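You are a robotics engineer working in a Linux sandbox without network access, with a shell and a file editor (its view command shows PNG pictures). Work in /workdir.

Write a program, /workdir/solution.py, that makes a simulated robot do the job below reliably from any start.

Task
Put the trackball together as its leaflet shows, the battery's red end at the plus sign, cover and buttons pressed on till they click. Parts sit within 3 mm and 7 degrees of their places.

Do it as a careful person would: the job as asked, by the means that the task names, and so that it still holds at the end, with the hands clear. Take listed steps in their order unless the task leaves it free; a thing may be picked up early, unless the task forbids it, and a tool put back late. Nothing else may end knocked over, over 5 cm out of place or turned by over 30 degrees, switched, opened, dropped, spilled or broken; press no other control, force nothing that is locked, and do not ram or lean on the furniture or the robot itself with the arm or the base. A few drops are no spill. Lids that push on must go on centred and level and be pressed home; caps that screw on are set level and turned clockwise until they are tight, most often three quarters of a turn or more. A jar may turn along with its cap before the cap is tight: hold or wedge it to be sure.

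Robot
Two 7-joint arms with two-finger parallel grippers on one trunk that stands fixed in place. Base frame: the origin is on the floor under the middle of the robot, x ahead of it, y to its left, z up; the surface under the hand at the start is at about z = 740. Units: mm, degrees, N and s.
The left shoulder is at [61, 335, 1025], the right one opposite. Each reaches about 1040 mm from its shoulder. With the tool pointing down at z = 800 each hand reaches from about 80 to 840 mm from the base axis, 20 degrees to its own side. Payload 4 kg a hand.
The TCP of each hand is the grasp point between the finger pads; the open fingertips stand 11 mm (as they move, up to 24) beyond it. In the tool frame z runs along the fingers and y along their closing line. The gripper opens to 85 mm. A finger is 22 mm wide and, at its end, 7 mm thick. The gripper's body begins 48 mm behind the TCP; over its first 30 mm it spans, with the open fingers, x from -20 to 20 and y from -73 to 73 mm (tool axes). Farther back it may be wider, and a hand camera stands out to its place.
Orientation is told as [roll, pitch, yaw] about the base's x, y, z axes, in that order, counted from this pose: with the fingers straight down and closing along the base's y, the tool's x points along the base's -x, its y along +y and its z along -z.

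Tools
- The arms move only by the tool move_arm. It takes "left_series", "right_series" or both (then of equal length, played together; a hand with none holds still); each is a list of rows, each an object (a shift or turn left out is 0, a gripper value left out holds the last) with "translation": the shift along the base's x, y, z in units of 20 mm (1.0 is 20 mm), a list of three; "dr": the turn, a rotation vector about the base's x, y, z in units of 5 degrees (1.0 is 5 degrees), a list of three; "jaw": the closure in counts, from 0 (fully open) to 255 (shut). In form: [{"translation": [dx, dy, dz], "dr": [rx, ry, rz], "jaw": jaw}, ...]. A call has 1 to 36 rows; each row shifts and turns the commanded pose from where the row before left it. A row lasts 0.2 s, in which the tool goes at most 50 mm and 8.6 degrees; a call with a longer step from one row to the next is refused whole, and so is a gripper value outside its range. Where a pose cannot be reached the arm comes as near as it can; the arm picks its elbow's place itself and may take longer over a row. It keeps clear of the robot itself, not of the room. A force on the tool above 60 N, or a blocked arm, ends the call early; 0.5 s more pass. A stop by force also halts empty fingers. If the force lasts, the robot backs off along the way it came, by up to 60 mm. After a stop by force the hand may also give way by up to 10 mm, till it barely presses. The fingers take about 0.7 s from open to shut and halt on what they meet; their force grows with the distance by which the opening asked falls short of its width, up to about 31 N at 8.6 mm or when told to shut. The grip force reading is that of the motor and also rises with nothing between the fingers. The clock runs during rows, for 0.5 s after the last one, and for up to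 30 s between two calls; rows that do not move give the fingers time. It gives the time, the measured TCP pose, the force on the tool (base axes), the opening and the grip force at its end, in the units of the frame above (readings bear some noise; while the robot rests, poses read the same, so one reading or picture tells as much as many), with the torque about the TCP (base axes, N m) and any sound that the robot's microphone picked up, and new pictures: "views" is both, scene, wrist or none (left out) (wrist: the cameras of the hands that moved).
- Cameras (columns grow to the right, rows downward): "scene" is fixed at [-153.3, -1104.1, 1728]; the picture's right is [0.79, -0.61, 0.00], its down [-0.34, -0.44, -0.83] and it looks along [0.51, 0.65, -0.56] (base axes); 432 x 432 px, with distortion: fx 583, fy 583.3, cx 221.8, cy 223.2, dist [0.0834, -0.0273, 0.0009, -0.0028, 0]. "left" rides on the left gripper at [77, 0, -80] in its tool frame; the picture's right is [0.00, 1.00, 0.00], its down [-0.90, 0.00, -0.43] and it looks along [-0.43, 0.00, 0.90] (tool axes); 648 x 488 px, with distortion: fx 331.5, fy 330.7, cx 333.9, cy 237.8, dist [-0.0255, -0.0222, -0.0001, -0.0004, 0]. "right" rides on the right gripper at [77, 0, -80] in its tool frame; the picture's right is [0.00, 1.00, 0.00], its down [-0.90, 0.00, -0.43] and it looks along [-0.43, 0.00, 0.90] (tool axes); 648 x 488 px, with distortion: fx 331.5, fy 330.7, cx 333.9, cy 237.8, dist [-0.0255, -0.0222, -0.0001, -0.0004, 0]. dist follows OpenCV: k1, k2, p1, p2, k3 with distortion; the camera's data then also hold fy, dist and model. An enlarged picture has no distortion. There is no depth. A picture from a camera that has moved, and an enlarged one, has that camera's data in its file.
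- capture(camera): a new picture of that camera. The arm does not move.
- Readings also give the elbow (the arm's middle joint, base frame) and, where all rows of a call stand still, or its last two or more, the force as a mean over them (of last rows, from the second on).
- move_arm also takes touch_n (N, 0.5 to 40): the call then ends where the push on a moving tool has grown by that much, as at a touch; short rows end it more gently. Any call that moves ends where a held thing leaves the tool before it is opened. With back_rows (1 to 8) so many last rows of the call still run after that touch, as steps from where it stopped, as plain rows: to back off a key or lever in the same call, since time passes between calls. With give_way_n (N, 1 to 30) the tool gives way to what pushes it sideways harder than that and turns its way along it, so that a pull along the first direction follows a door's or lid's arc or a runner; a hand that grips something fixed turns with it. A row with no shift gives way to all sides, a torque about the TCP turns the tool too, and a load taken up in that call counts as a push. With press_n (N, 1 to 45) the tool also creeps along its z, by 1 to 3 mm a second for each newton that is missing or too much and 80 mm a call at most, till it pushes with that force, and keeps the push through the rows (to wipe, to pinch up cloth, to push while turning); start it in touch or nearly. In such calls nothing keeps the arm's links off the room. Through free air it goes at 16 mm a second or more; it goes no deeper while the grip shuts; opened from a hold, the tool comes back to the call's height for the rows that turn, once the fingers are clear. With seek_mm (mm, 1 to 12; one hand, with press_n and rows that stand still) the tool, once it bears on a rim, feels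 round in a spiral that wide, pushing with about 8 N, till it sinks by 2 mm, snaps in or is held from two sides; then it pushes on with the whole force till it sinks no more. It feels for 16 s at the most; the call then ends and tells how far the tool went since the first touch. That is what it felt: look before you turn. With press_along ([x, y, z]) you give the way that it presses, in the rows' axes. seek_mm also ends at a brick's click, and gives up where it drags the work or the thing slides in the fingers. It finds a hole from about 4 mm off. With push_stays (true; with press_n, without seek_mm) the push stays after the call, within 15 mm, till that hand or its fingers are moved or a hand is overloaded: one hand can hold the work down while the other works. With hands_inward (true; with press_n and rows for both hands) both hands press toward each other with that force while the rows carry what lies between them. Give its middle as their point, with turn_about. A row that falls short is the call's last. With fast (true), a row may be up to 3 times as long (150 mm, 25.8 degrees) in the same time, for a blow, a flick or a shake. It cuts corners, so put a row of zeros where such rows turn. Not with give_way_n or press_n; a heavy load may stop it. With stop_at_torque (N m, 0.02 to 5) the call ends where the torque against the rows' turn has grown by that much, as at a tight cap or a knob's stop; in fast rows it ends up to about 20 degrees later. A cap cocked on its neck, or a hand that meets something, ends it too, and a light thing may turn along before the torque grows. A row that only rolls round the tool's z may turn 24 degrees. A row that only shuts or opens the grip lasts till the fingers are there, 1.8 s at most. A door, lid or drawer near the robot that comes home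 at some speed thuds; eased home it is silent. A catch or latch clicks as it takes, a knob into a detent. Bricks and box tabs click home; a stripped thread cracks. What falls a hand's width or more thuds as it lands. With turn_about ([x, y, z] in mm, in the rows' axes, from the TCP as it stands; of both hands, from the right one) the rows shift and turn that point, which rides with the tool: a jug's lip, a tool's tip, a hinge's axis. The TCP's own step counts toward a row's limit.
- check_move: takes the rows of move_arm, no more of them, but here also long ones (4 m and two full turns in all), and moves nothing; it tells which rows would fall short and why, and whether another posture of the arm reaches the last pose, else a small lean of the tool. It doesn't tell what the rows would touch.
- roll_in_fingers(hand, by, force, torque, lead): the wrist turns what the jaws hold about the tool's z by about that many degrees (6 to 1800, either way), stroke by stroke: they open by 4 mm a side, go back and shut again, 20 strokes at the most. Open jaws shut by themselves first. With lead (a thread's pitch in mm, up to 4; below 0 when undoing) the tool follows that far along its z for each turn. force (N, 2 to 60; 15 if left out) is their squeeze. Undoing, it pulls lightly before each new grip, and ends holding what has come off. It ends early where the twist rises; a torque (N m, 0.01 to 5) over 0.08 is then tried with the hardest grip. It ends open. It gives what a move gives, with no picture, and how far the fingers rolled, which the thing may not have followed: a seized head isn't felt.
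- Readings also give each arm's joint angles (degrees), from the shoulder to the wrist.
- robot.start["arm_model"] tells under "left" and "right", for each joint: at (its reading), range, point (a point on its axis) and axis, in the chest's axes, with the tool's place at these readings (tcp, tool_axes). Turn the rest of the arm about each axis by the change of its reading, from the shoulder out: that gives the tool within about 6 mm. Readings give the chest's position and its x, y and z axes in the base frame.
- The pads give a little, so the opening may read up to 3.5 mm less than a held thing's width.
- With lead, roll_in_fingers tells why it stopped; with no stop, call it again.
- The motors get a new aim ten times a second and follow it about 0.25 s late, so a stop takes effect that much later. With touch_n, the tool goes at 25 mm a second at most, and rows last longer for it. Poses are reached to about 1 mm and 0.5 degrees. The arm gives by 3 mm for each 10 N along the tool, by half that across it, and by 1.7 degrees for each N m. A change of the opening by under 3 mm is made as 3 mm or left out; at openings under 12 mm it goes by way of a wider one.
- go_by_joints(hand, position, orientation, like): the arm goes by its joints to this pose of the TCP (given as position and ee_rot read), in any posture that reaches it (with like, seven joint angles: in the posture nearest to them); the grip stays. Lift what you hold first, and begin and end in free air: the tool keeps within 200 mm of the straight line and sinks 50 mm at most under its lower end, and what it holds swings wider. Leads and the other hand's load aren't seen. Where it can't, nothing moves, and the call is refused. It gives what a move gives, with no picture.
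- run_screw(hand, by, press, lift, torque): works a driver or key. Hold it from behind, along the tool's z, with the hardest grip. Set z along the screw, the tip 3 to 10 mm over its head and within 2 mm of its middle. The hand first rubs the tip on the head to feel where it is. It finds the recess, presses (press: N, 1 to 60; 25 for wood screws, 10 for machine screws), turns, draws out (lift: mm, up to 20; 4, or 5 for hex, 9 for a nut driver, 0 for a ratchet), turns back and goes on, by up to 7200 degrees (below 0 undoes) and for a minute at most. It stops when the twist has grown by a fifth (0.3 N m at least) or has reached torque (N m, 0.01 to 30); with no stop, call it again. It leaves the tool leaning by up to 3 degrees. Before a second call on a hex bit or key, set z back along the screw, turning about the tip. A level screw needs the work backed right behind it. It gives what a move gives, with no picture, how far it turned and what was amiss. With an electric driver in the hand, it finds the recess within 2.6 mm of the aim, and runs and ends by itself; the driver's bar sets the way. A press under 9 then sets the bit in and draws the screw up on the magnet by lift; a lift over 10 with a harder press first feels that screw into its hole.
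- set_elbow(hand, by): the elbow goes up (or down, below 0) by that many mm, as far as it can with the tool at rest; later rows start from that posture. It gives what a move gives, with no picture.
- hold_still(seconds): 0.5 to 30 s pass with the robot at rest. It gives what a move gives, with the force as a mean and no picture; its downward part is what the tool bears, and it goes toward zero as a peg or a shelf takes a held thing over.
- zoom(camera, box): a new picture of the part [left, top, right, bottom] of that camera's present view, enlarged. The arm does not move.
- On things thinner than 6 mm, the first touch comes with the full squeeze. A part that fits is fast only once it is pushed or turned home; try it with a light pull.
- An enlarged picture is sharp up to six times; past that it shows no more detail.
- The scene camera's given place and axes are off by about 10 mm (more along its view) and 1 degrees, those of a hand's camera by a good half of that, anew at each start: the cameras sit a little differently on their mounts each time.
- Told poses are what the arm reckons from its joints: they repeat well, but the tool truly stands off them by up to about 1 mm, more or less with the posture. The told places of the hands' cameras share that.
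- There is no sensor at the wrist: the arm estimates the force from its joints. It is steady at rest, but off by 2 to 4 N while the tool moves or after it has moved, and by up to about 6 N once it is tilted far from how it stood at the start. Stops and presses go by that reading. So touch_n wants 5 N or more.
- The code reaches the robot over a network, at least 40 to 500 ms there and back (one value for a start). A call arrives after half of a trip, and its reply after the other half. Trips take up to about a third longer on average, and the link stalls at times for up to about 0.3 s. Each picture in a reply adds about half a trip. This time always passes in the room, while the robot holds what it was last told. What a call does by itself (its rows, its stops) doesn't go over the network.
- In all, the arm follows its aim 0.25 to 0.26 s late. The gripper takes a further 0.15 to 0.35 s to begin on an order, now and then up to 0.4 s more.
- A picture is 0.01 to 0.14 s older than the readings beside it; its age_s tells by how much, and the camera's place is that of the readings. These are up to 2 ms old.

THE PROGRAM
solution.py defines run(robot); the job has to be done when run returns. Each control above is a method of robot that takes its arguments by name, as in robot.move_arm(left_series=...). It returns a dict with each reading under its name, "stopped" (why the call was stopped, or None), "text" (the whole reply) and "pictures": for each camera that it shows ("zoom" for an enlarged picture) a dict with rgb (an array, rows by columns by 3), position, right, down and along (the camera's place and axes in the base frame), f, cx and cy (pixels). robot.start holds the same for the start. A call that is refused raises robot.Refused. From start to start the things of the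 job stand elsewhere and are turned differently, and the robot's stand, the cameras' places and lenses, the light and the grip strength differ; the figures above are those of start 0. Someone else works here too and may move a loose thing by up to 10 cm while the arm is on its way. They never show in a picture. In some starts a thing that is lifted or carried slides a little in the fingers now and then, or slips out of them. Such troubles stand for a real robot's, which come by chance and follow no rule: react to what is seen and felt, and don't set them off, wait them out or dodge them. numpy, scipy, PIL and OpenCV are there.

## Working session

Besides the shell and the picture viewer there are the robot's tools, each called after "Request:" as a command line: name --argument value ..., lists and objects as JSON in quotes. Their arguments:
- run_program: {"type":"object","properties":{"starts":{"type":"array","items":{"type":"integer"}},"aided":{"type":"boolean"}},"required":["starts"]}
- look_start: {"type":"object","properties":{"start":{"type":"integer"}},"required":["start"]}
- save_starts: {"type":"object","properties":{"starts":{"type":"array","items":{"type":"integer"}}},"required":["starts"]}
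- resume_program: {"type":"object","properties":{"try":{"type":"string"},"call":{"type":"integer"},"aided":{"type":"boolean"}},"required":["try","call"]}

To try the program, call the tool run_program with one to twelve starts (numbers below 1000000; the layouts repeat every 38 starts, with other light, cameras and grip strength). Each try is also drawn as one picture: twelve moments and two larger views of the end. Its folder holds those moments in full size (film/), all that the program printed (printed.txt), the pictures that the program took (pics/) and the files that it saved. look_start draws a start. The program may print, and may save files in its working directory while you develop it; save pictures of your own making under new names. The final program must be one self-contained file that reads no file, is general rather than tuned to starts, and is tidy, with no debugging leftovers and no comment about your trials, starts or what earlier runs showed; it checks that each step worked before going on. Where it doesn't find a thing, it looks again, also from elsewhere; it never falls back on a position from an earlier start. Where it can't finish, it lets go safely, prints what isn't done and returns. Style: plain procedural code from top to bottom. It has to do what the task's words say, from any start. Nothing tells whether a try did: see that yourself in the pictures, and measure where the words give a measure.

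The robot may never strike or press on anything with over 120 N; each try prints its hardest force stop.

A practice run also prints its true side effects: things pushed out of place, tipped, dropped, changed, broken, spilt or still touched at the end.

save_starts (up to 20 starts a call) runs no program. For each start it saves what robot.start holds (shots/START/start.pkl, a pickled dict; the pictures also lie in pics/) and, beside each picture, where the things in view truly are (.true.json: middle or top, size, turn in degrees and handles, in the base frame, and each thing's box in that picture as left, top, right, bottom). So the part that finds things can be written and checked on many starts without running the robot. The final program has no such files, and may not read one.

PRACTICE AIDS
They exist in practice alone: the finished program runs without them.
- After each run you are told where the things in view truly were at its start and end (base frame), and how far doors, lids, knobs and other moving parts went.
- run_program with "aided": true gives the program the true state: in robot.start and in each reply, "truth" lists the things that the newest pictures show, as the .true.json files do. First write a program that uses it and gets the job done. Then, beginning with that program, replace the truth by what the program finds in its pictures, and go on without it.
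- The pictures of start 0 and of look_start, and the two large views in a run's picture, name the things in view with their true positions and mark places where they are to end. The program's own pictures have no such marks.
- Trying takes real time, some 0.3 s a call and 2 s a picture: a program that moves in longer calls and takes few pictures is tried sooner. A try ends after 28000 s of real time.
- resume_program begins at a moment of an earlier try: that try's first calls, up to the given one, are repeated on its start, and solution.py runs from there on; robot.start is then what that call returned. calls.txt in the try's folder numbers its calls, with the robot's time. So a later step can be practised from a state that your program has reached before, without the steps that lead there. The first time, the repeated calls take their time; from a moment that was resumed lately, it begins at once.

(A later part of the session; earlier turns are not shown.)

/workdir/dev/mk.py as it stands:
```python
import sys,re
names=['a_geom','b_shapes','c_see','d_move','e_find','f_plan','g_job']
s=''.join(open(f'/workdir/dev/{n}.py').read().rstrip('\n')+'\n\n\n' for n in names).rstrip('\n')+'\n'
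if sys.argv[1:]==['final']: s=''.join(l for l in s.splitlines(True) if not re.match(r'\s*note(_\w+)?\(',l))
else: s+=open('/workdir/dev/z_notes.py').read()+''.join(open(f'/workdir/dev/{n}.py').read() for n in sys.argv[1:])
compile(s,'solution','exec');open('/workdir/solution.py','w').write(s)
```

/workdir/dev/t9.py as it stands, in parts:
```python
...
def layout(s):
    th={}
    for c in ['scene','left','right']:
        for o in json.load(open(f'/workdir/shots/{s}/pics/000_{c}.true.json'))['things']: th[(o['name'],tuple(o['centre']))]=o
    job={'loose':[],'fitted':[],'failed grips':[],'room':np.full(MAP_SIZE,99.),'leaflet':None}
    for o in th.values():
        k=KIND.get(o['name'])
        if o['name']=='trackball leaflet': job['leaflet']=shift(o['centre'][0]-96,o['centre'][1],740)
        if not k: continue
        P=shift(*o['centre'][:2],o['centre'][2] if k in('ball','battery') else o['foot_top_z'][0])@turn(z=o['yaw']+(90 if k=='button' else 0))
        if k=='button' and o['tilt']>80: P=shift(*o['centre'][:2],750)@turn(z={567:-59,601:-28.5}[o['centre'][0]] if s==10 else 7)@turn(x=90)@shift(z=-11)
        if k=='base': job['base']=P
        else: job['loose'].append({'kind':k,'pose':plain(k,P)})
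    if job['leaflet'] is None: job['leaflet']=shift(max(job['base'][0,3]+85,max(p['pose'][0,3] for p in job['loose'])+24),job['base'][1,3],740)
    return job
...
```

```bash
cd /workdir/dev; sed -i "s/'leaflet':None}/'leaflets':[]}/; s/job\['leaflet'\]=shift(o\['centre'\]\[0\]-96,o\['centre'\]\[1\],740)/job['leaflets']=[shift(o['centre'][0]-96,o['centre'][1],740)]/; s/if job\['leaflet'\] is None: job\['leaflet'\]=\(.*\)$/if not job['leaflets']: job['leaflets']=[\1]/" t9.py; grep -n leaflet t9.py; (OMP_NUM_THREADS=1 python3 t9.py $(seq 0 18) > /tmp/p1.txt 2>&1 & OMP_NUM_THREADS=1 python3 t9.py $(seq 19 37) > /tmp/p2.txt 2>&1; wait); cat /tmp/p1.txt /tmp/p2.txt
```

```text
9:    job={'loose':[],'fitted':[],'failed grips':[],'room':np.full(MAP_SIZE,99.),'leaflets':[]}
12:        if o['name']=='trackball leaflet': job['leaflets']=[shift(o['centre'][0]-96,o['centre'][1],740)]
18:    if not job['leaflets']: job['leaflets']=[shift(max(job['base'][0,3]+85,max(p['pose'][0,3] for p in job['loose'])+24),job['base'][1,3],740)]
0 sen r w24 -0/-0 c1.3|bat l w14 -15/-15 c5.0|cup r w52 5/5 c0.4|cov r w38 -0/-0 c0.3|but r w20 -0/-0 c2.1|but r w20 -0/-0 c2.1|bal r w44 0/-0 c0.4 4.9
1 sen l w24 -0/-0 c1.3|bat l w14 -0/-0 c1.5|cup l w52 0/-0 c0.0|cov l w38 -0/-0 c0.3|but r w20 -0/-0 c2.1|but r w20 -0/-0 c2.1|bal r w44 0/-0 c0.4 6.2
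2 sen l w24 -0/-0 c1.3|bat l w14 -0/-0 c1.5|cup l w52 -0/-0 c0.0|cov l w38 -0/-0 c0.3|but r w20 -0/-0 c2.1|but r w20 -0/-0 c2.1|bal r w44 0/-0 c0.4 5.6
3 sen l w24 -0/-0 c1.3|bat l w14 -0/-0 c0.4|cup l w52 -0/-0 c0.0|cov l w38 -0/-0 c0.3|but r w20 0/-0 c2.1|but r w20 0/-0 c2.1|bal r w44 0/-0 c0.4 5.4
4 sen l w24 -0/-0 c1.3|bat l w14 -0/-0 c0.4|cup l w52 0/-0 c0.0|cov l w38 -0/-0 c0.3|but r w20 -0/-0 c2.1|but l w20 -0/-0 c2.1|bal r w44 -0/-0 c0.4 5.6
5 sen l w24 -0/-0 c1.3|bat l w14 -0/-0 c0.4|cup l w52 -0/-0 c0.0|cov l w38 -0/-0 c0.3|but l w20 -0/0 c2.1|but l w20 0/0 c2.1|bal r w44 0/-0 c0.4 4.9
6 sen l w24 -0/-0 c1.3|bat l w14 0/-0 c0.4|cup l w52 -0/-0 c0.0|cov l w38 -0/-0 c0.3|but l w20 -0/-0 c2.1|but l w20 -0/-0 c2.1|bal l w44 -0/-0 c0.6 5.1
7 sen r w24 -0/-0 c1.3|bat l w14 -0/-0 c0.4|cup l w52 0/-0 c0.1|cov r w38 -0/-0 c0.3|but r w20 -0/-0 c2.1|but r w20 -0/-0 c2.1|bal r w44 0/-0 c0.4 4.9
8 sen l w24 -0/-0 c1.3|bat l w14 0/-0 c0.4|cup l w52 -0/-0 c0.0|cov l w38 -0/-0 c0.3|but l w20 -0/-0 c2.1|but r w20 -0/-0 c2.1|bal r w44 -0/-0 c0.4 5.8
9 sen l w24 -0/-0 c1.3|bat l w14 -0/-0 c1.5|cup l w52 -0/-0 c0.0|cov r w38 -0/-0 c0.3|but l w20 0/-0 c2.1|but r w20 -0/-0 c2.1|bal r w44 5/5 c1.0 4.3
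10 sen l w24 -0/-0 c1.3|bat l w14 -0/-0 c0.4|cup l w52 -0/-0 c0.0|cov l w38 -0/-0 c0.3|but l w52 -42/48 c12.0|but r w52 42/-48 c12.0|bal r w44 5/5 c1.3 1.1
11 sen l w24 5/5 c2.2|bat l w14 -0/-0 c0.4|cup l w52 5/5 c0.1|cov l w38 -0/-0 c0.3|but r w20 -0/-0 c2.4|but r w20 10/10 c2.9|bal r w44 5/5 c1.3 3.9
12 sen l w24 -0/-0 c1.3|bat l w14 -0/-0 c0.4|cup l w52 -0/-0 c0.0|cov l w38 -0/-0 c0.3|but r w20 -0/-0 c2.1|but r w20 -0/-0 c2.1|bal r w44 0/-0 c0.4 5.4
13 sen l w24 -0/-0 c1.3|bat l w14 -5/-5 c0.8|cup l w52 -0/-0 c0.0|cov r w38 -5/-5 c0.5|but l w20 -0/-0 c2.1|but l w52 10/10 c3.4|bal r w44 10/10 c1.9 3.5
14 sen l w24 -0/-0 c1.6|bat l w14 -0/-0 c1.5|cup l w52 5/5 c0.1|cov l w38 -0/-0 c0.3|but r w20 -0/-0 c2.2|but r w20 5/5 c2.7|bal r w44 10/10 c1.9 4.6
15 sen l w24 -0/-0 c1.3|bat l w14 -0/-0 c0.4|cup l w52 -0/-0 c0.0|cov l w38 -0/-0 c0.3|but r w20 0/-0 c2.1|but l w20 10/10 c2.7|bal r w44 0/-0 c0.4 4.7
16 sen l w24 -0/-0 c1.3|bat l w14 0/-0 c0.4|cup l w52 -0/-0 c0.0|cov r w38 -0/-0 c0.3|but r w20 -0/-0 c2.1|but r w20 -0/-0 c2.1|bal r w44 0/-0 c0.4 5.2
17 sen l w24 0/-0 c1.3|bat l w14 -0/-0 c0.4|cup l w52 -0/-0 c0.0|cov r w38 -0/-0 c0.3|but r w20 -0/-0 c2.1|but r w20 -5/-5 c2.4|bal r w44 -0/-0 c0.4 4.8
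18 sen l w24 -0/-0 c1.3|bat l w14 -0/-0 c0.4|cup l w52 0/-0 c0.0|cov l w38 5/5 c0.9|but l w20 -0/0 c2.1|but l w20 -0/0 c2.1|bal r w44 0/-0 c0.4 5.6
19 sen l w24 -0/-0 c1.3|bat l w14 -0/-0 c0.4|cup l w52 -0/-0 c0.0|cov r w38 -0/-0 c0.3|but l w20 -0/-0 c2.1|but r w20 -0/-0 c2.1|bal r w44 0/-0 c0.4 5.9
20 sen l w24 0/-0 c1.3|bat l w14 -0/-0 c1.5|cup l w52 -0/-0 c0.0|cov l w38 -0/-0 c0.3|but l w20 -0/-0 c2.1|but r w20 -0/-0 c2.1|bal r w44 0/0 c0.5 5.3
21 sen r w24 0/-0 c1.3|bat l w14 -0/-0 c1.5|cup r w52 0/-0 c0.0|cov r w38 -0/-0 c0.3|but r w20 -0/-0 c2.1|but r w20 -0/-0 c2.1|bal r w44 0/-0 c0.4 4.6
22 sen l w24 -0/-0 c1.3|bat l w14 -0/-0 c0.5|cup l w52 -0/-0 c0.0|cov l w38 -0/-0 c0.3|but l w20 -0/-0 c2.1|but r w52 -42/48 c12.0|bal l w44 -0/-0 c0.8 2.3
23 sen l w24 -0/-0 c1.5|bat l w14 -0/-0 c0.4|cup l w52 0/-0 c0.0|cov l w38 -5/-5 c1.2|but r w20 -0/-0 c2.1|but r w20 -0/-0 c2.1|bal r w44 0/-0 c0.4 6.4
24 sen l w24 -0/-0 c1.3|bat l w14 10/10 c1.4|cup l w52 -0/-0 c0.0|cov r w38 -0/-0 c0.3|but r w20 -0/0 c2.1|but r w20 -0/0 c2.1|bal r w44 0/-0 c0.4 4.4
25 sen l w24 -0/-0 c1.6|bat l w14 -0/-0 c1.5|cup l w52 5/5 c0.1|cov l w38 -0/-0 c0.3|but l w20 -0/0 c2.4|but r w20 -10/-10 c2.7|bal l w44 10/10 c2.2 4.4
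26 sen l w24 0/-0 c1.3|bat l w14 -0/-0 c1.5|cup l w52 0/-0 c0.0|cov l w38 -0/-0 c0.3|but l w20 5/5 c2.4|but r w20 -10/-10 c4.4|bal l w44 5/5 c1.4 5.2
27 sen l w24 0/-0 c1.3|bat l w14 -0/-0 c1.5|cup l w52 -0/-0 c0.0|cov l w38 -0/-0 c0.3|but l w20 -0/-0 c2.1|but l w20 -0/-0 c2.1|bal l w44 -0/-0 c0.4 5.3
28 sen l w24 -0/-0 c1.3|bat l w14 -0/-0 c0.4|cup l w52 -0/-0 c0.0|cov l w38 -0/-0 c0.3|but l w20 -0/-0 c2.1|but r w20 -0/-0 c2.1|bal r w44 0/-0 c0.4 5.8
29 sen l w24 -0/-0 c1.9|bat r w14 0/-0 c0.4|cup l w52 -0/-0 c0.0|cov r w38 -0/-0 c0.3|but r w20 -0/-0 c2.1|but r w20 -0/-0 c2.1|bal r w44 0/-0 c0.4 6.7
30 sen l w24 0/-0 c1.3|bat l w14 -0/-0 c0.4|cup l w52 -0/-0 c0.0|cov l w38 -0/-0 c0.3|but l w20 -0/-0 c2.1|but r w20 -0/-0 c2.1|bal r w44 0/-0 c0.4 6.0
31 sen l w24 5/5 c2.7|bat l w14 -0/-0 c1.5|cup l w52 -0/-0 c0.0|cov l w38 -0/-0 c0.3|but l w20 -0/0 c2.1|but r w20 -0/0 c2.1|bal l w44 -0/-0 c0.4 6.1
32 sen r w24 -0/-0 c1.4|bat l w14 -0/-0 c0.9|cup r w52 -0/-0 c0.1|cov r w38 -0/-0 c0.3|but r w20 -0/-0 c2.1|but r w20 5/5 c2.4|bal r w44 0/-0 c0.6 3.6
33 sen l w24 -5/-5 c2.5|bat l w14 -0/-0 c0.4|cup l w52 5/5 c0.2|cov l w38 -0/-0 c0.3|but l w20 0/-0 c2.4|but l w20 -10/-10 c2.7|bal r w44 10/10 c2.5 3.6
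34 sen l w24 -0/-0 c1.3|bat l w14 -0/-0 c1.5|cup l w52 -0/-0 c0.0|cov l w38 -0/-0 c0.3|but l w20 -0/-0 c2.1|but r w20 -0/-0 c2.1|bal r w44 0/-0 c0.4 6.4
35 sen l w24 0/-0 c1.3|bat l w14 -0/-0 c0.4|cup l w52 -0/-0 c0.0|cov l w38 0/-0 c0.3|but l w20 -0/-0 c2.1|but l w20 -0/-0 c2.1|bal l w44 -0/-0 c0.4 5.1
36 sen l w24 -0/-0 c1.6|bat l w14 -0/-0 c0.4|cup l w52 5/5 c0.1|cov l w38 -0/-0 c0.3|but l w20 -0/-0 c2.1|but l w20 5/5 c2.4|bal l w44 10/10 c2.4 4.1
37 sen l w24 -0/-0 c1.3|bat l w14 -0/-0 c0.4|cup l w52 -0/-0 c0.0|cov l w38 0/-0 c0.3|but r w20 -0/-0 c2.1|but r w20 5/5 c2.5|bal r w44 -0/-0 c0.9 4.9
```

```bash
cd /workdir/dev; python3 mk.py
```

```text
(no output)
```

Request:
run_program --starts '[2,1]' --aided true

```text
start 2: the program ran to its end; ended at 378 s after 255 calls; force stops 0; side effects: none; picture: runs/020_start2/film.png
truly, at the start (base frame, mm): trackball base middle [625.0, 0.0, 754.0], turned -84.0 degrees; sensor board middle [575.0, 114.0, 745.0], turned -121.0 degrees; blue battery middle [647.0, 125.0, 751.0], turned -68.0 degrees; bearing cup middle [536.0, 205.0, 748.0], turned 121.0 degrees; trackball ball middle [681.0, -199.0, 762.0], turned 100.0 degrees; palm cover middle [529.0, -132.0, 752.0], turned -83.0 degrees; click button middle [614.0, -111.0, 758.0], turned -90.0 degrees; click button middle [614.0, -155.0, 758.0], turned -90.0 degrees; wax tin middle [551.0, 305.0, 758.0], turned -90.0 degrees; oil bottle middle [551.0, 378.0, 778.0], turned -90.0 degrees; card cradle middle [647.0, 125.0, 744.0], turned -68.0 degrees; green damper box middle [546.0, -335.0, 758.0], turned -93.0 degrees; red spring box middle [451.0, -335.0, 758.0], turned -85.0 degrees; polish bottle middle [551.0, 445.0,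 793.0], turned -90.0 degrees; button holder middle [614.0, -133.0, 747.0], turned -90.0 degrees; yellow switch box middle [356.0, -335.0, 758.0], turned -98.0 degrees
truly, at the end (base frame, mm): trackball base middle [625.0, 0.0, 754.0], turned -84.0 degrees; sensor board middle [651.0, 4.0, 755.0], turned 96.0 degrees; bearing cup middle [651.0, 1.0, 769.0], turned -82.0 degrees; trackball ball middle [651.0, 1.0, 782.0], turned -60.0 degrees; palm cover middle [582.0, -4.0, 763.0], turned 96.0 degrees; click button middle [642.0, 49.0, 763.0], turned -85.0 degrees; click button middle [652.0, -44.0, 763.0], turned -84.0 degrees; teal keycap box middle [346.0, -445.0, 758.0], turned -86.0 degrees; purple cable box middle [441.0, -445.0, 758.0], turned -96.0 degrees; yellow switch box middle [356.0, -335.0, 758.0], turned -98.0 degrees; red spring box middle [451.0, -335.0, 758.0], turned -85.0 degrees; orange stabiliser box middle [536.0, -445.0, 758.0], turned -87.0 degrees; brown carton left bottom flap middle [341.0, -625.0, 748.0], turned to 0.0 degrees (shut 90.0, open 0.0); brown carton left wall middle [426.0, -625.0, 748.0], turned to 2.0 degrees (shut 90.0, open 0.0); green damper box middle [546.0, -335.0, 758.0], turned -93.0 degrees; brown carton left top flap middle [511.0, -625.0, 748.0], turned to 0.0 degrees (shut 90.0, open 0.0)
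truly, parts that move: brown carton left bottom flap turns from 90 (shut) to 0 (open) degrees: 0 at the start, 0 to 0 on the way, 0 at the end; brown carton left wall turns from 90 (shut) to 0 (open) degrees: 2 at the start, 2 to 2 on the way, 2 at the end; brown carton left top flap turns from 90 (shut) to 0 (open) degrees: 0 at the start, 0 to 0 on the way, 0 at the end
The trackball is assembled.

start 1: the program ran to its end; ended at 901 s after 461 calls; force stops 0; side effects: none; picture: runs/020_start1/film.png
truly, at the start (base frame, mm): trackball base middle [535.0, -55.0, 754.0], turned -83.0 degrees; sensor board middle [636.0, 158.0, 745.0], turned -83.0 degrees; blue battery middle [632.0, 75.0, 751.0], turned -111.0 degrees; bearing cup middle [555.0, 136.0, 748.0], turned 15.0 degrees; trackball ball middle [630.0, -231.0, 762.0], turned -30.0 degrees; palm cover middle [467.0, -200.0, 752.0], turned -19.0 degrees; click button middle [555.0, -166.0, 758.0], turned -92.0 degrees; click button middle [554.0, -210.0, 758.0], turned -92.0 degrees; green damper box middle [496.0, -385.0, 758.0], turned -93.0 degrees; card cradle middle [632.0, 75.0, 744.0], turned -111.0 degrees; button holder middle [555.0, -188.0, 747.0], turned -92.0 degrees; ball stand middle [631.0, -185.0, 744.0], turned -90.0 degrees; wax tin middle [501.0, 255.0, 758.0], turned -90.0 degrees; red spring box middle [401.0, -385.0, 758.0], turned -85.0 degrees; orange stabiliser box middle [486.0, -495.0, 758.0], turned -87.0 degrees; trackball leaflet middle [782.0, -40.0, 873.0], turned -90.0 degrees
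truly, at the end (base frame, mm): trackball base middle [535.0, -56.0, 754.0], turned -83.0 degrees; sensor board middle [561.0, -53.0, 755.0], turned 98.0 degrees; bearing cup middle [560.0, -53.0, 769.0], turned 175.0 degrees; trackball ball middle [560.0, -53.0, 782.0], turned 97.0 degrees; palm cover middle [492.0, -61.0, 763.0], turned 97.0 degrees; click button middle [563.0, -99.0, 763.0], turned -82.0 degrees; click button middle [551.0, -6.0, 763.0], turned -83.0 degrees; purple cable box middle [391.0, -495.0, 758.0], turned -96.0 degrees; polish bottle middle [501.0, 395.0, 793.0], turned -90.0 degrees; red spring box middle [401.0, -385.0, 758.0], turned -85.0 degrees; teal keycap box middle [296.0, -495.0, 758.0], turned -86.0 degrees; orange stabiliser box middle [486.0, -495.0, 758.0], turned -87.0 degrees; yellow switch box middle [306.0, -385.0, 758.0], turned -98.0 degrees; green damper box middle [496.0, -385.0, 758.0], turned -93.0 degrees; oil bottle middle [501.0, 328.0, 778.0], turned -90.0 degrees; brown carton left wall middle [376.0, -675.0, 748.0], turned to 2.0 degrees (shut 90.0, open 0.0)
truly, parts that move: brown carton left wall turns from 90 (shut) to 0 (open) degrees: 2 at the start, 2 to 2 on the way, 2 at the end; brown carton left top flap turns from 90 (shut) to 0 (open) degrees: 0 at the start, 0 to 0 on the way, 0 at the end
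134.4 SETBACK battery
195.5 SETBACK battery
585.9 SETBACK ball
644.8 SETBACK ball
683.2 SETBACK ball
723.0 SETBACK ball
762.1 SETBACK ball
804.6 SETBACK ball
845.3 SETBACK ball
The trackball is assembled.
```

```bash
cd /workdir/runs; cat 020_start2/notes.txt | cut -c1-260
```

```text
  26.0 v6   candidate base [622.82   0.98 740.  ] 0.62 694 0.88
  36.9 v10 calibrate right [-1.37  2.36  0.86  0.17 -0.8   0.28] [0.72 0.81 1.   1.   0.99 0.97 0.86] [1276.  405.  796.  447.]
  56.8 v14 calibrate left [-0.69  5.39 -8.47 -0.11  0.32 -0.68] [0.72 1.   0.99 0.95 0.96 0.92 0.92] [1299.  413.  841.  420.]
  56.8 v14   base [ 0.77 -0.65 -0.18 -0.05 -0.01 -0.18] 0.85 954
  56.8 v14   candidate sensor [574.1  114.26 740.13] 0.81 592 0.65
  56.8 v14   candidate battery [646.5  125.41 751.52] 0.86 395 0.74
  56.8 v14   candidate battery [646.51 125.42 751.51] 0.86 394 0.51
  56.8 v14   candidate battery [647.16 123.83 751.62] 0.69 321 0.41
  56.8 v14   candidate cup [534.23 206.02 742.19] 0.67 235 0.72
  56.8 v14   candidate cover [ 527.87 -131.51  739.05] 0.96 484 0.88
  56.8 v14   candidate cover [ 332.75 -462.13  737.91] 0.74 64 0.70
  56.8 v14   candidate cover [ 331.99 -436.9   738.85] 0.59 40 0.43
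  56.8 v14   candidate button [ 613.52 -155.23  747.07] 0.80 321 0.86
  56.8 v14   candidate button [ 613.85 -110.96  746.85] 0.87 370 0.80
  56.8 v14   candidate button [ 536.46 -476.61  750.35] 0.60 57 0.53
  56.8 v14   candidate button [ 552.58 -479.52  761.83] 0.52 64 0.50
  56.8 v14   candidate ball [ 682.15 -199.74  762.  ] 0.72 105 0.76
  56.8 v14 base [624.68   0.76 740.  ] -83.94 leaflet [[738.  32.]]
  56.8 v14    sensor [574.13 114.26 740.  ] 58.36 up [-0.  0.  1.]
  56.8 v14    battery [646.51 125.4  751.  ] -66.60 up [-0. -0.  1.]
  56.8 v14    cup [534.33 206.09 740.  ] -0.06 up [-0. -0.  1.]
  56.8 v14    cover [ 528.55 -131.68  740.  ] 97.55 up [0. 0. 1.]
  56.8 v14    button [ 614.1  -111.08  747.  ] -0.37 up [-0.  0.  1.]
  56.8 v14    button [ 613.85 -155.27  747.  ] -0.90 up [-0.  0.  1.]
  56.8 v14    ball [ 682.15 -199.74  761.95] 0.00 up [0. 0. 1.]
  56.8 v14 PLAN sensor left 24 [58.36  0.    0.  ] [-83.94  -0.     0.  ] [ 0.    0.   27.15] 1.33 None
  67.3 v15   track sensor 1 [-0.54  0.27  0.41 -0.16  0.54  0.33] 0.98 [ 0.07  0.04 -0.41  0.17 -0.54 -0.02] 0.99
  69.1 v16   track sensor 1 [-0.    0.74 -0.98  0.66 -0.02  0.06] 0.87 [-0.26 -0.41  0.98 -0.66  0.01 -0.  ] 0.86
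  69.1 v16   track sensor 2 [ 0.08 -0.25  0.26 -0.21  0.09 -0.11] 0.93 [ 0.03  0.06 -0.26  0.21 -0.09 -0.04] 0.93
  69.1 v16   pick at [573.52 114.7  740.  ] 58.58 open 38 [([575.0, 114.0, 745.0], -121.0, 0)]
  72.6 v16   down [ 0.52  0.28  0.11  0.05 -0.31 -0.36]
  74.3 v16   closed 24.10
  82.0 v17   held [-0.19  0.27  0.56  0.01 -0.16  0.26] 0.96 (0, 0, 0) ERR [-0.17  0.72  0.18] tilt true 1 est 0.1
  82.0 v18   base [-0.67  0.38  0.44 -0.02  0.01  0.23] 0.98 106
  83.6 v19   held [ 0.17  0.15 -0.28 -0.13  0.22 -0.21] 0.94 (0, 0, 0) ERR [-0.31  1.03  0.07] tilt true 1 est 0.2
  83.6 v20   base [-0.13 -0.04  0.64 -0.01  0.03 -0.03] 1.00 92
  86.8 v20     [move_arm] ["stopped in row 4 (left hand): the force on the tool changed by as much as was asked; the commanded pose now lies on the row's line, as far along as the tool got"]
  86.8 v20   lowered [-0.13 -0.06  0.77  0.1  -0.11 -0.21] fall 0.00 [-0.5 -0.5  0. ]
  96.4 v22   base [ 0.08  0.21  0.22  0.01  0.03 -0.05] 0.95 379
  96.4 v22   inspect sensor 0.68 [[0.68 1.64]] ERR [-1.01  0.72  0.45] tilt true 0 est 1.6
  96.4 v22 PLAN battery left 14 [-66.6   0.   -0. ] [-83.79  -0.    -0.  ] [ 0.    0.   22.89] 1.50 None
 102.8 v23   track battery 1 [ 0.1   0.49  1.61  1.52  0.64 -1.33] 0.98 [ 0.05 -0.31 -1.61 -1.53 -0.62  0.12] 0.99
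 104.6 v24   track battery 1 [0.08 0.62 2.22 1.83 0.75 0.24] 0.93 [-0.09  0.23  0.24 -1.83 -0.76  0.07] 0.95
 104.6 v24   track battery 2 [ 0.08 -0.42 -0.52  1.86  0.77 -0.12] 0.95 [-0.01  0.01  0.25 -1.86 -0.77  0.06] 0.96
 104.6 v24   pick at [646.72 126.03 753.18] -67.55 open 28 [([647.0, 125.0, 751.0], -68.0, 0)]
 108.0 v24   down [-0.01  0.13 -0.44  0.1  -0.05  0.13]
 109.6 v24   closed 13.00
 114.2 v25   held [-0.4   0.55  0.81  0.01  0.23 -0.11] 0.98 (0, 0, 0) ERR [-0.17  1.16  0.97] tilt true 0 est 0.2
 114.2 v26   base [ 0.35 -0.02  0.21  0.   -0.01  0.15] 0.99 110
 115.7 v27   held [ 0.04 -0.05  0.05  0.01  0.13  0.1 ] 0.96 (0, 0, 0) ERR [0.23 1.56 1.06] tilt true 0 est 0.3
 115.7 v28   base [ 0.34  0.19  0.38  0.   -0.01  0.01] 0.97 108
 119.0 v28     [move_arm] ["stopped in row 5 (left hand): the force on the tool changed by as much as was asked; the commanded pose now lies on the row's line, as far along as the tool got"]
 119.0 v28   lowered [ 0.29  0.17  1.53 -0.1   0.17 -0.17] fall 0.00 [-0.6  0.5 -0.5]
 128.3 v30   base [-0.71 -0.2   0.24  0.01  0.04 -0.1 ] 0.95 379
 128.3 v30   inspect battery 0.97 [[1.23 0.97]] ERR [-0.61  1.19  1.03] tilt true 0 est 1.0
 128.3 v30 PLAN cup left 52 [-150.06   -0.      0.  ] [ 6.28 -0.    0.  ] [ 0.   0.  24.8] 0.00 None
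 132.4 v31   track cup 1 [ 0.44 -0.45  1.54 -1.82  0.8  -0.  ] 0.90 [ 0.14  0.44 -1.54  1.82 -0.8  -0.  ] 0.90
 134.1 v32   track cup 1 [ 0.18 -0.26  2.21  0.51 -0.16  0.12] 0.86 [-0.01 -0.05 -0.   -0.51  0.16  0.01] 0.86
 134.1 v32   track cup 2 [-0.08 -0.04 -0.18 -0.94 -0.02  0.26] 0.88 [-0.    0.11 -0.    0.94  0.02  0.01] 0.88
 134.1 v32   pick at [535.   205.83 742.03] 0.35 open 66 [([536.0, 205.0, 748.0], 121.0, 0)]
 137.6 v32   down [-0.22 -0.84  0.22 -0.12 -0.08 -0.05]
 139.7 v32   closed 51.80
 147.3 v33   held [ 0.57  0.39  0.01  0.08 -0.78 -0.  ] 0.86 (0, 0, 0) ERR [-1.62  1.33  2.13] tilt true 0 est 0.6
 147.3 v34   base [-0.46 -0.2  -0.18 -0.03 -0.01  0.01] 1.00 143
 148.8 v35   held [-0.02  0.02  0.03  0.06 -0.02 -0.  ] 0.86 (0, 0, 0) ERR [-1.05  0.93  1.16] tilt true 1 est 0.2
 148.8 v36   base [ 0.23  0.26 -0.1  -0.02 -0.01  0.01] 1.00 141
 151.8 v36     [move_arm] ["stopped in row 3 (left hand): the force on the tool changed by as much as was asked; the commanded pose now lies on the row's line, as far along as the tool got"]
 151.8 v36   lowered [ 0.38 -0.24  1.96  0.01 -0.25 -0.16] fall 0.00 [-2.3  1.   0. ]
 159.0 v38   base [ 0.1   0.15 -0.03  0.02  0.04 -0.05] 1.00 346
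 159.0 v38   inspect cup 0.90 [[1.71 0.71]] ERR [-0.81  1.24  1.32] tilt true 0 est 0.7
 159.0 v38 PLAN cover left 38 [97.55 -0.    0.  ] [-83.75  -0.     0.  ] [ 0.    0.   33.94] 0.29 None
 161.8 v39   track cover 1 [-0.6   1.3  -1.15  0.59  0.42  0.1 ] 1.00 [ 0.13 -0.15  1.15 -0.59 -0.42 -0.02] 1.00
 163.5 v40   track cover 1 [-0.18  0.28 -0.13  1.93  0.44  0.04] 0.98 [ 0.03  0.21  0.13 -1.93 -0.44 -0.07] 0.90
 163.5 v40   track cover 2 [-0.04  0.06 -0.87  2.17  0.53  0.11] 0.99 [ 0.12 -0.53  0.87 -2.17 -0.53 -0.1 ] 0.99
 163.5 v40   pick at [ 528.01 -130.51  740.  ] 97.61 open 52 [([529.0, -132.0, 752.0], -83.0, 0)]
 167.0 v40   down [-0.09 -0.1   0.06 -0.26  0.11 -0.4 ]
 168.7 v40   closed 38.20
 175.5 v41   held [-0.11  0.59 -0.36  0.14 -2.07 -0.52] 0.95 (0, 0, 0) ERR [-0.36  1.72  1.  ] tilt true 0 est 2.0
 175.5 v42   base [ 0.54 -0.3   0.12  0.01 -0.01  0.11] 1.00 64
 177.0 v43   held [-0.03  0.03  0.01 -0.07 -0.07 -0.01] 0.93 (0, 0, 0) ERR [0.04 1.37 0.35] tilt true 1 est 0.3
 177.0 v44   base [ 0.09  0.09  0.22  0.01 -0.02  0.01] 1.00 63
 180.3 v44     [move_arm] ["stopped in row 5 (left hand): the force on the tool changed by as much as was asked; the commanded pose now lies on the row's line, as far along as the tool got"]
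 180.3 v44   lowered [ 0.24  0.55  2.87 -0.27 -0.15 -0.13] fall 0.00 [-0.9  3.1  2.3]
 189.8 v46   base [-0.33  0.05  0.29 -0.    0.02 -0.13] 0.99 267
 189.8 v46   inspect cover 1.00 [[1.86 1.19]] ERR [-0.19  1.08  0.68] tilt true 0 est 1.2
 195.7 v46     press [-0.4 -0.4  0.4] [ 0.05 -0.04 -1.09]
 196.7 v46     press [-2.   0.6  5.9] [ 0.15 -0.14 -1.19]
 197.8 v46     press [-4.2  2.  12. ] [ 0.25 -0.24 -1.29]
 198.8 v46     press [-5.   3.  17.4] [ 0.25 -0.24 -1.39]
 199.9 v46     press [-7.   4.4 23.5] [ 0.35 -0.24 -1.49]
 201.1 v46     [move_arm] ['heard: snap']
 201.1 v46     press [-6.1  5.5 24.4] [-0.05 -0.14 -2.49]
 206.7 v48   base [ 0.04 -0.05  0.2   0.02  0.   -0.02] 1.00 288
 206.7 v48   inspect cover 0.96 [[0.79 1.14]] ERR [-0.73  0.63 -0.76] tilt true 0 est 1.1
 206.7 v48 PLAN button right 20 [179.1   5.   -0. ] [-173.78    5.      0.  ] [13.56  0.   39.32] 3.29 None
 223.0 v49   track button 1 [ 0.52 -0.28 -2.   -0.14 -0.3   0.67] 1.00 [-0.24 -0.1   2.    0.14  0.3   0.05] 1.00
 224.7 v50   track button 1 [-0.94 -0.31 -2.49 -0.82  1.36  0.22] 1.00 [ 0.27  0.28 -0.01  0.82 -1.36 -0.03] 1.00
 224.7 v50   track button 2 [ 0.14 -0.4   0.98 -1.35  2.11  0.1 ] 1.00 [ 0.52  0.37  1.51  1.35 -2.11 -0.19] 1.00
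 224.7 v50   pick at [ 614.11 -155.71  747.  ] -0.07 open 34 [([614.0, -111.0, 758.0], -90.0, 0), ([614.0, -155.0, 758.0], -90.0, 0)]
 228.2 v50   down [-0.29 -0.22 -0.24  0.02  0.08  0.34]
 229.7 v50   closed 20.20
 233.8 v51   held [ 0.42  0.4  -0.25  0.2  -0.37  0.32] 0.95 (0, 0, 0) ERR [ 0.28 -0.55  0.23] tilt true 1 est 0.4
 233.8 v52   base [ 3.42 -0.91  0.21  0.02  0.01 -0.19] 0.79 73
 235.6 v53   held [ 0.18  0.09 -0.31  0.07  0.4  -0.2 ] 0.85 (0, 0, 0) ERR [ 0.53 -0.99  0.37] tilt true 2 est 0.6
 235.6 v54   base [-0.62  0.14  0.15  0.01  0.01 -0.03] 0.70 79
 238.7 v54   lowered [ 0.3  -0.05  8.12  0.26  0.19  0.26] fall 5.50 [2.6 1.5 1.5]
 240.0 v55   held [-0.08  0.02  0.11  0.1  -0.3  -0.38] 0.83 (0, 0, 0) ERR [ 1.15 -0.52 -0.23] tilt true 1 est 0.4
 240.0 v56   base [0.46 0.2  0.09 0.01 0.01 0.05] 0.72 73
 241.7 v57   held [ 0.07 -0.02 -0.15  0.04  0.35  0.04] 0.82 (0, 0, 0) ERR [ 0.6  -0.6   0.39] tilt true 2 est 0.7
 241.7 v58   base [-0.08 -0.02  0.21  0.02 -0.   -0.12] 0.68 77
 244.8 v58   lowered [ 2.33  0.76  7.73 -0.08 -0.    0.03] fall 5.50 [-1.2  2.1  1.2]
 246.1 v59   held [-0.01  0.03  0.06  0.08 -0.26 -0.25] 0.91 (0, 0, 0) ERR [ 0.95 -0.47 -0.12] tilt true 1 est 0.3
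 246.1 v60   base [ 0.3  -0.07  0.14  0.01  0.01  0.07] 0.74 74
 247.9 v61   held [ 0.03 -0.04 -0.09  0.01  0.24  0.08] 0.83 (0, 0, 0) ERR [ 0.68 -0.85 -0.28] tilt true 1 est 0.3
 247.9 v62   base [-0.23  0.01  0.07  0.    0.01 -0.03] 0.70 79
 251.2 v62   lowered [ 0.9   0.77  8.44 -0.2   0.12 -0.07] fall 5.50 [0.3 0.5 2.8]
 252.4 v63   held [-0.03 -0.02  0.1   0.05 -0.18 -0.05] 0.86 (0, 0, 0) ERR [ 1.02 -0.45  0.64] tilt true 1 est 0.4
 252.4 v64   base [ 0.28  0.25  0.19  0.02  0.   -0.06] 0.74 75
 254.0 v65   held [ 0.05 -0.04 -0.11 -0.01  0.19  0.16] 0.83 (0, 0, 0) ERR [ 0.87 -0.11  0.24] tilt true 1 est 0.5
 254.0 v66   base [-0.26 -0.12  0.28  0.02  0.    0.03] 0.69 78
 257.0 v66   lowered [-0.48  0.04  6.84 -0.07 -0.37  0.16] fall 5.50 [-0.7 -0.9  1.6]
 264.3 v68   base [-2.46 -0.53 -0.18 -0.02  0.01  0.21] 0.95 194
 264.3 v68   inspect button 0.99 [[ 0.99  2.09] [95.11  2.09]] ERR [-0.26 -1.13 -1.01] tilt true 0 est 1.8
 270.5 v68     press [-0.7 -0.4  3.7] [0.41 0.25 1.14]
 271.5 v68     press [-2.3 -0.4  8.2] [0.71 0.45 0.94]
 272.6 v68     [move_arm] ['heard: snap']
 272.6 v68     press [-4.3 -3.  12.4] [ 0.31  0.25 -0.16]
 278.6 v70   base [ 0.04  0.12  0.16 -0.05  0.03 -0.02] 0.95 197
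 278.6 v70   inspect button 0.94 [[ 1.86  3.87] [95.37  3.87]] ERR [-0.36 -1.01 -1.31] tilt true 0 est 3.8
 278.6 v70 PLAN button left 20 [179.63   5.    -0.  ] [-173.87    5.      0.  ] [13.56  0.   39.32] 3.66 None
 291.8 v71   track button 1 [-0.57  1.11 -1.59 -0.04  0.89  0.5 ] 1.00 [ 0.2  -0.09  1.59  0.04 -0.89  0.02] 1.00
 294.3 v72   track button 1 [-0.82 -0.26 -2.23 -0.13 -0.31 -0.41] 1.00 [-0.04  0.05 -0.    0.13  0.31  0.04] 1.00
 294.3 v72   track button 2 [0.26 0.16 1.18 0.04 2.11 0.4 ] 0.91 [ 0.66 -0.07  1.05 -0.04 -2.11 -0.25] 0.91
 294.3 v72   pick at [ 613.78 -110.2   747.  ] -0.07 open 34 [([614.0, -111.0, 758.0], -90.0, 0), ([652.0, -44.0, 763.0], -84.0, 0)]
 297.8 v72   down [-0.28 -0.28 -0.13  0.12  0.34  0.1 ]
 300.2 v72   closed 20.20
 304.7 v73   held [ 0.17  0.21  0.58  0.11 -1.42 -0.2 ] 0.98 (0, 0, 0) ERR [-0.61  0.79 -1.  ] tilt true 1 est 1.2
 304.7 v74   base [-1.3   0.49  0.05 -0.   -0.01  0.25] 0.92 65
 306.5 v75   held [ 0.23  0.07 -0.31  0.08  0.72 -0.53] 0.89 (0, 0, 0) ERR [-0.5   0.55 -0.29] tilt true 2 est 0.6
 306.5 v76   base [ 0.46  0.04  0.2  -0.01  0.02  0.08] 0.73 55
 308.9 v76   lowered [-0.31  0.23  3.42 -0.34 -0.13  0.13] fall 4.00 [ 0.4  1.  -1.7]
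 316.0 v78   base [-0.17  0.7   0.09  0.02  0.01 -0.21] 0.99 234
 316.0 v78   inspect button 0.93 [[93.99  1.23] [ 1.13  1.23]] ERR [-0.35  1.61  0.05] tilt true 0 est 0.8
 321.8 v78     press [1.4 0.8 1.3] [ 0.25 -0.46 -0.55]
 322.9 v78     press [0.2 1.5 6. ] [ 0.65 -0.56 -0.75]
 323.9 v78     [move_arm] ['heard: snap']
 323.9 v78     press [-1.3  2.8 10.5] [ 0.55 -0.66 -1.65]
 330.1 v80   base [-0.09 -0.1   0.13 -0.    0.    0.01] 1.00 258
 330.1 v80   inspect button 0.95 [[94.1   1.23] [ 0.14  1.23]] ERR [-1.24  1.57  0.06] tilt true 0 est 1.2
 330.1 v80 PLAN ball right 44 [90. -0.  0.] [-83.74  -0.     0.  ] [-0.    0.   16.14] 0.40 None
 343.4 v81   track ball 1 [-1.49  0.13 -0.4   0.    0.    0.  ] 0.93 [ 0.   -0.05  0.4   0.    0.    0.02] 0.96
 345.3 v82   track ball 1 [0.25 0.11 1.04 0.   0.   0.  ] 0.93 [-0.03  0.71 -1.04 -0.   -0.   -0.01] 0.95
 345.3 v82   track ball 2 [-0.   -0.77  1.03  0.    0.    0.  ] 0.92 [-0.1   0.08 -1.03  0.   -0.   -0.  ] 0.85
 345.3 v82   pick at [ 680.78 -199.52  761.95] 0.00 open 58 [([681.0, -199.0, 762.0], 100.0, 74)]
 348.8 v82   down [-0.1  -0.02 -0.34  0.32 -0.25  0.03]
 350.7 v82   closed 43.90
 357.8 v83   held [ 0.55  0.44  0.16  0.   11.98  0.01] 0.50 (6, 6, 25) ERR [ 0.31  0.72 -0.03] tilt true 74 est 12.0
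 357.8 v84   base [ 1.31 -1.14  0.07  0.    0.   -0.07] 1.00 60
 359.8 v85   held [-3.03  0.28  5.63  0.    0.16 -0.  ] 0.67 (6, 6, 25) ERR [ 1.84 -3.91 -5.41] tilt true 86 est 0.1
 359.8 v86   base [-0.09 -0.5  -0.04  0.    0.   -0.07] 0.94 62
 363.8 v86   lowered [ 0.59  1.21 -1.19 -0.36  0.09  0.05] fall 0.00 [ 0.4 -1.1  1.5]
 371.5 v88   base [-0.12  0.45  0.07 -0.03  0.02  0.04] 0.96 187
 371.5 v88   inspect ball 0.92 [[2.17 0.  ]] ERR [-0.64  0.28 -1.06] tilt true 82 est 0.0
```

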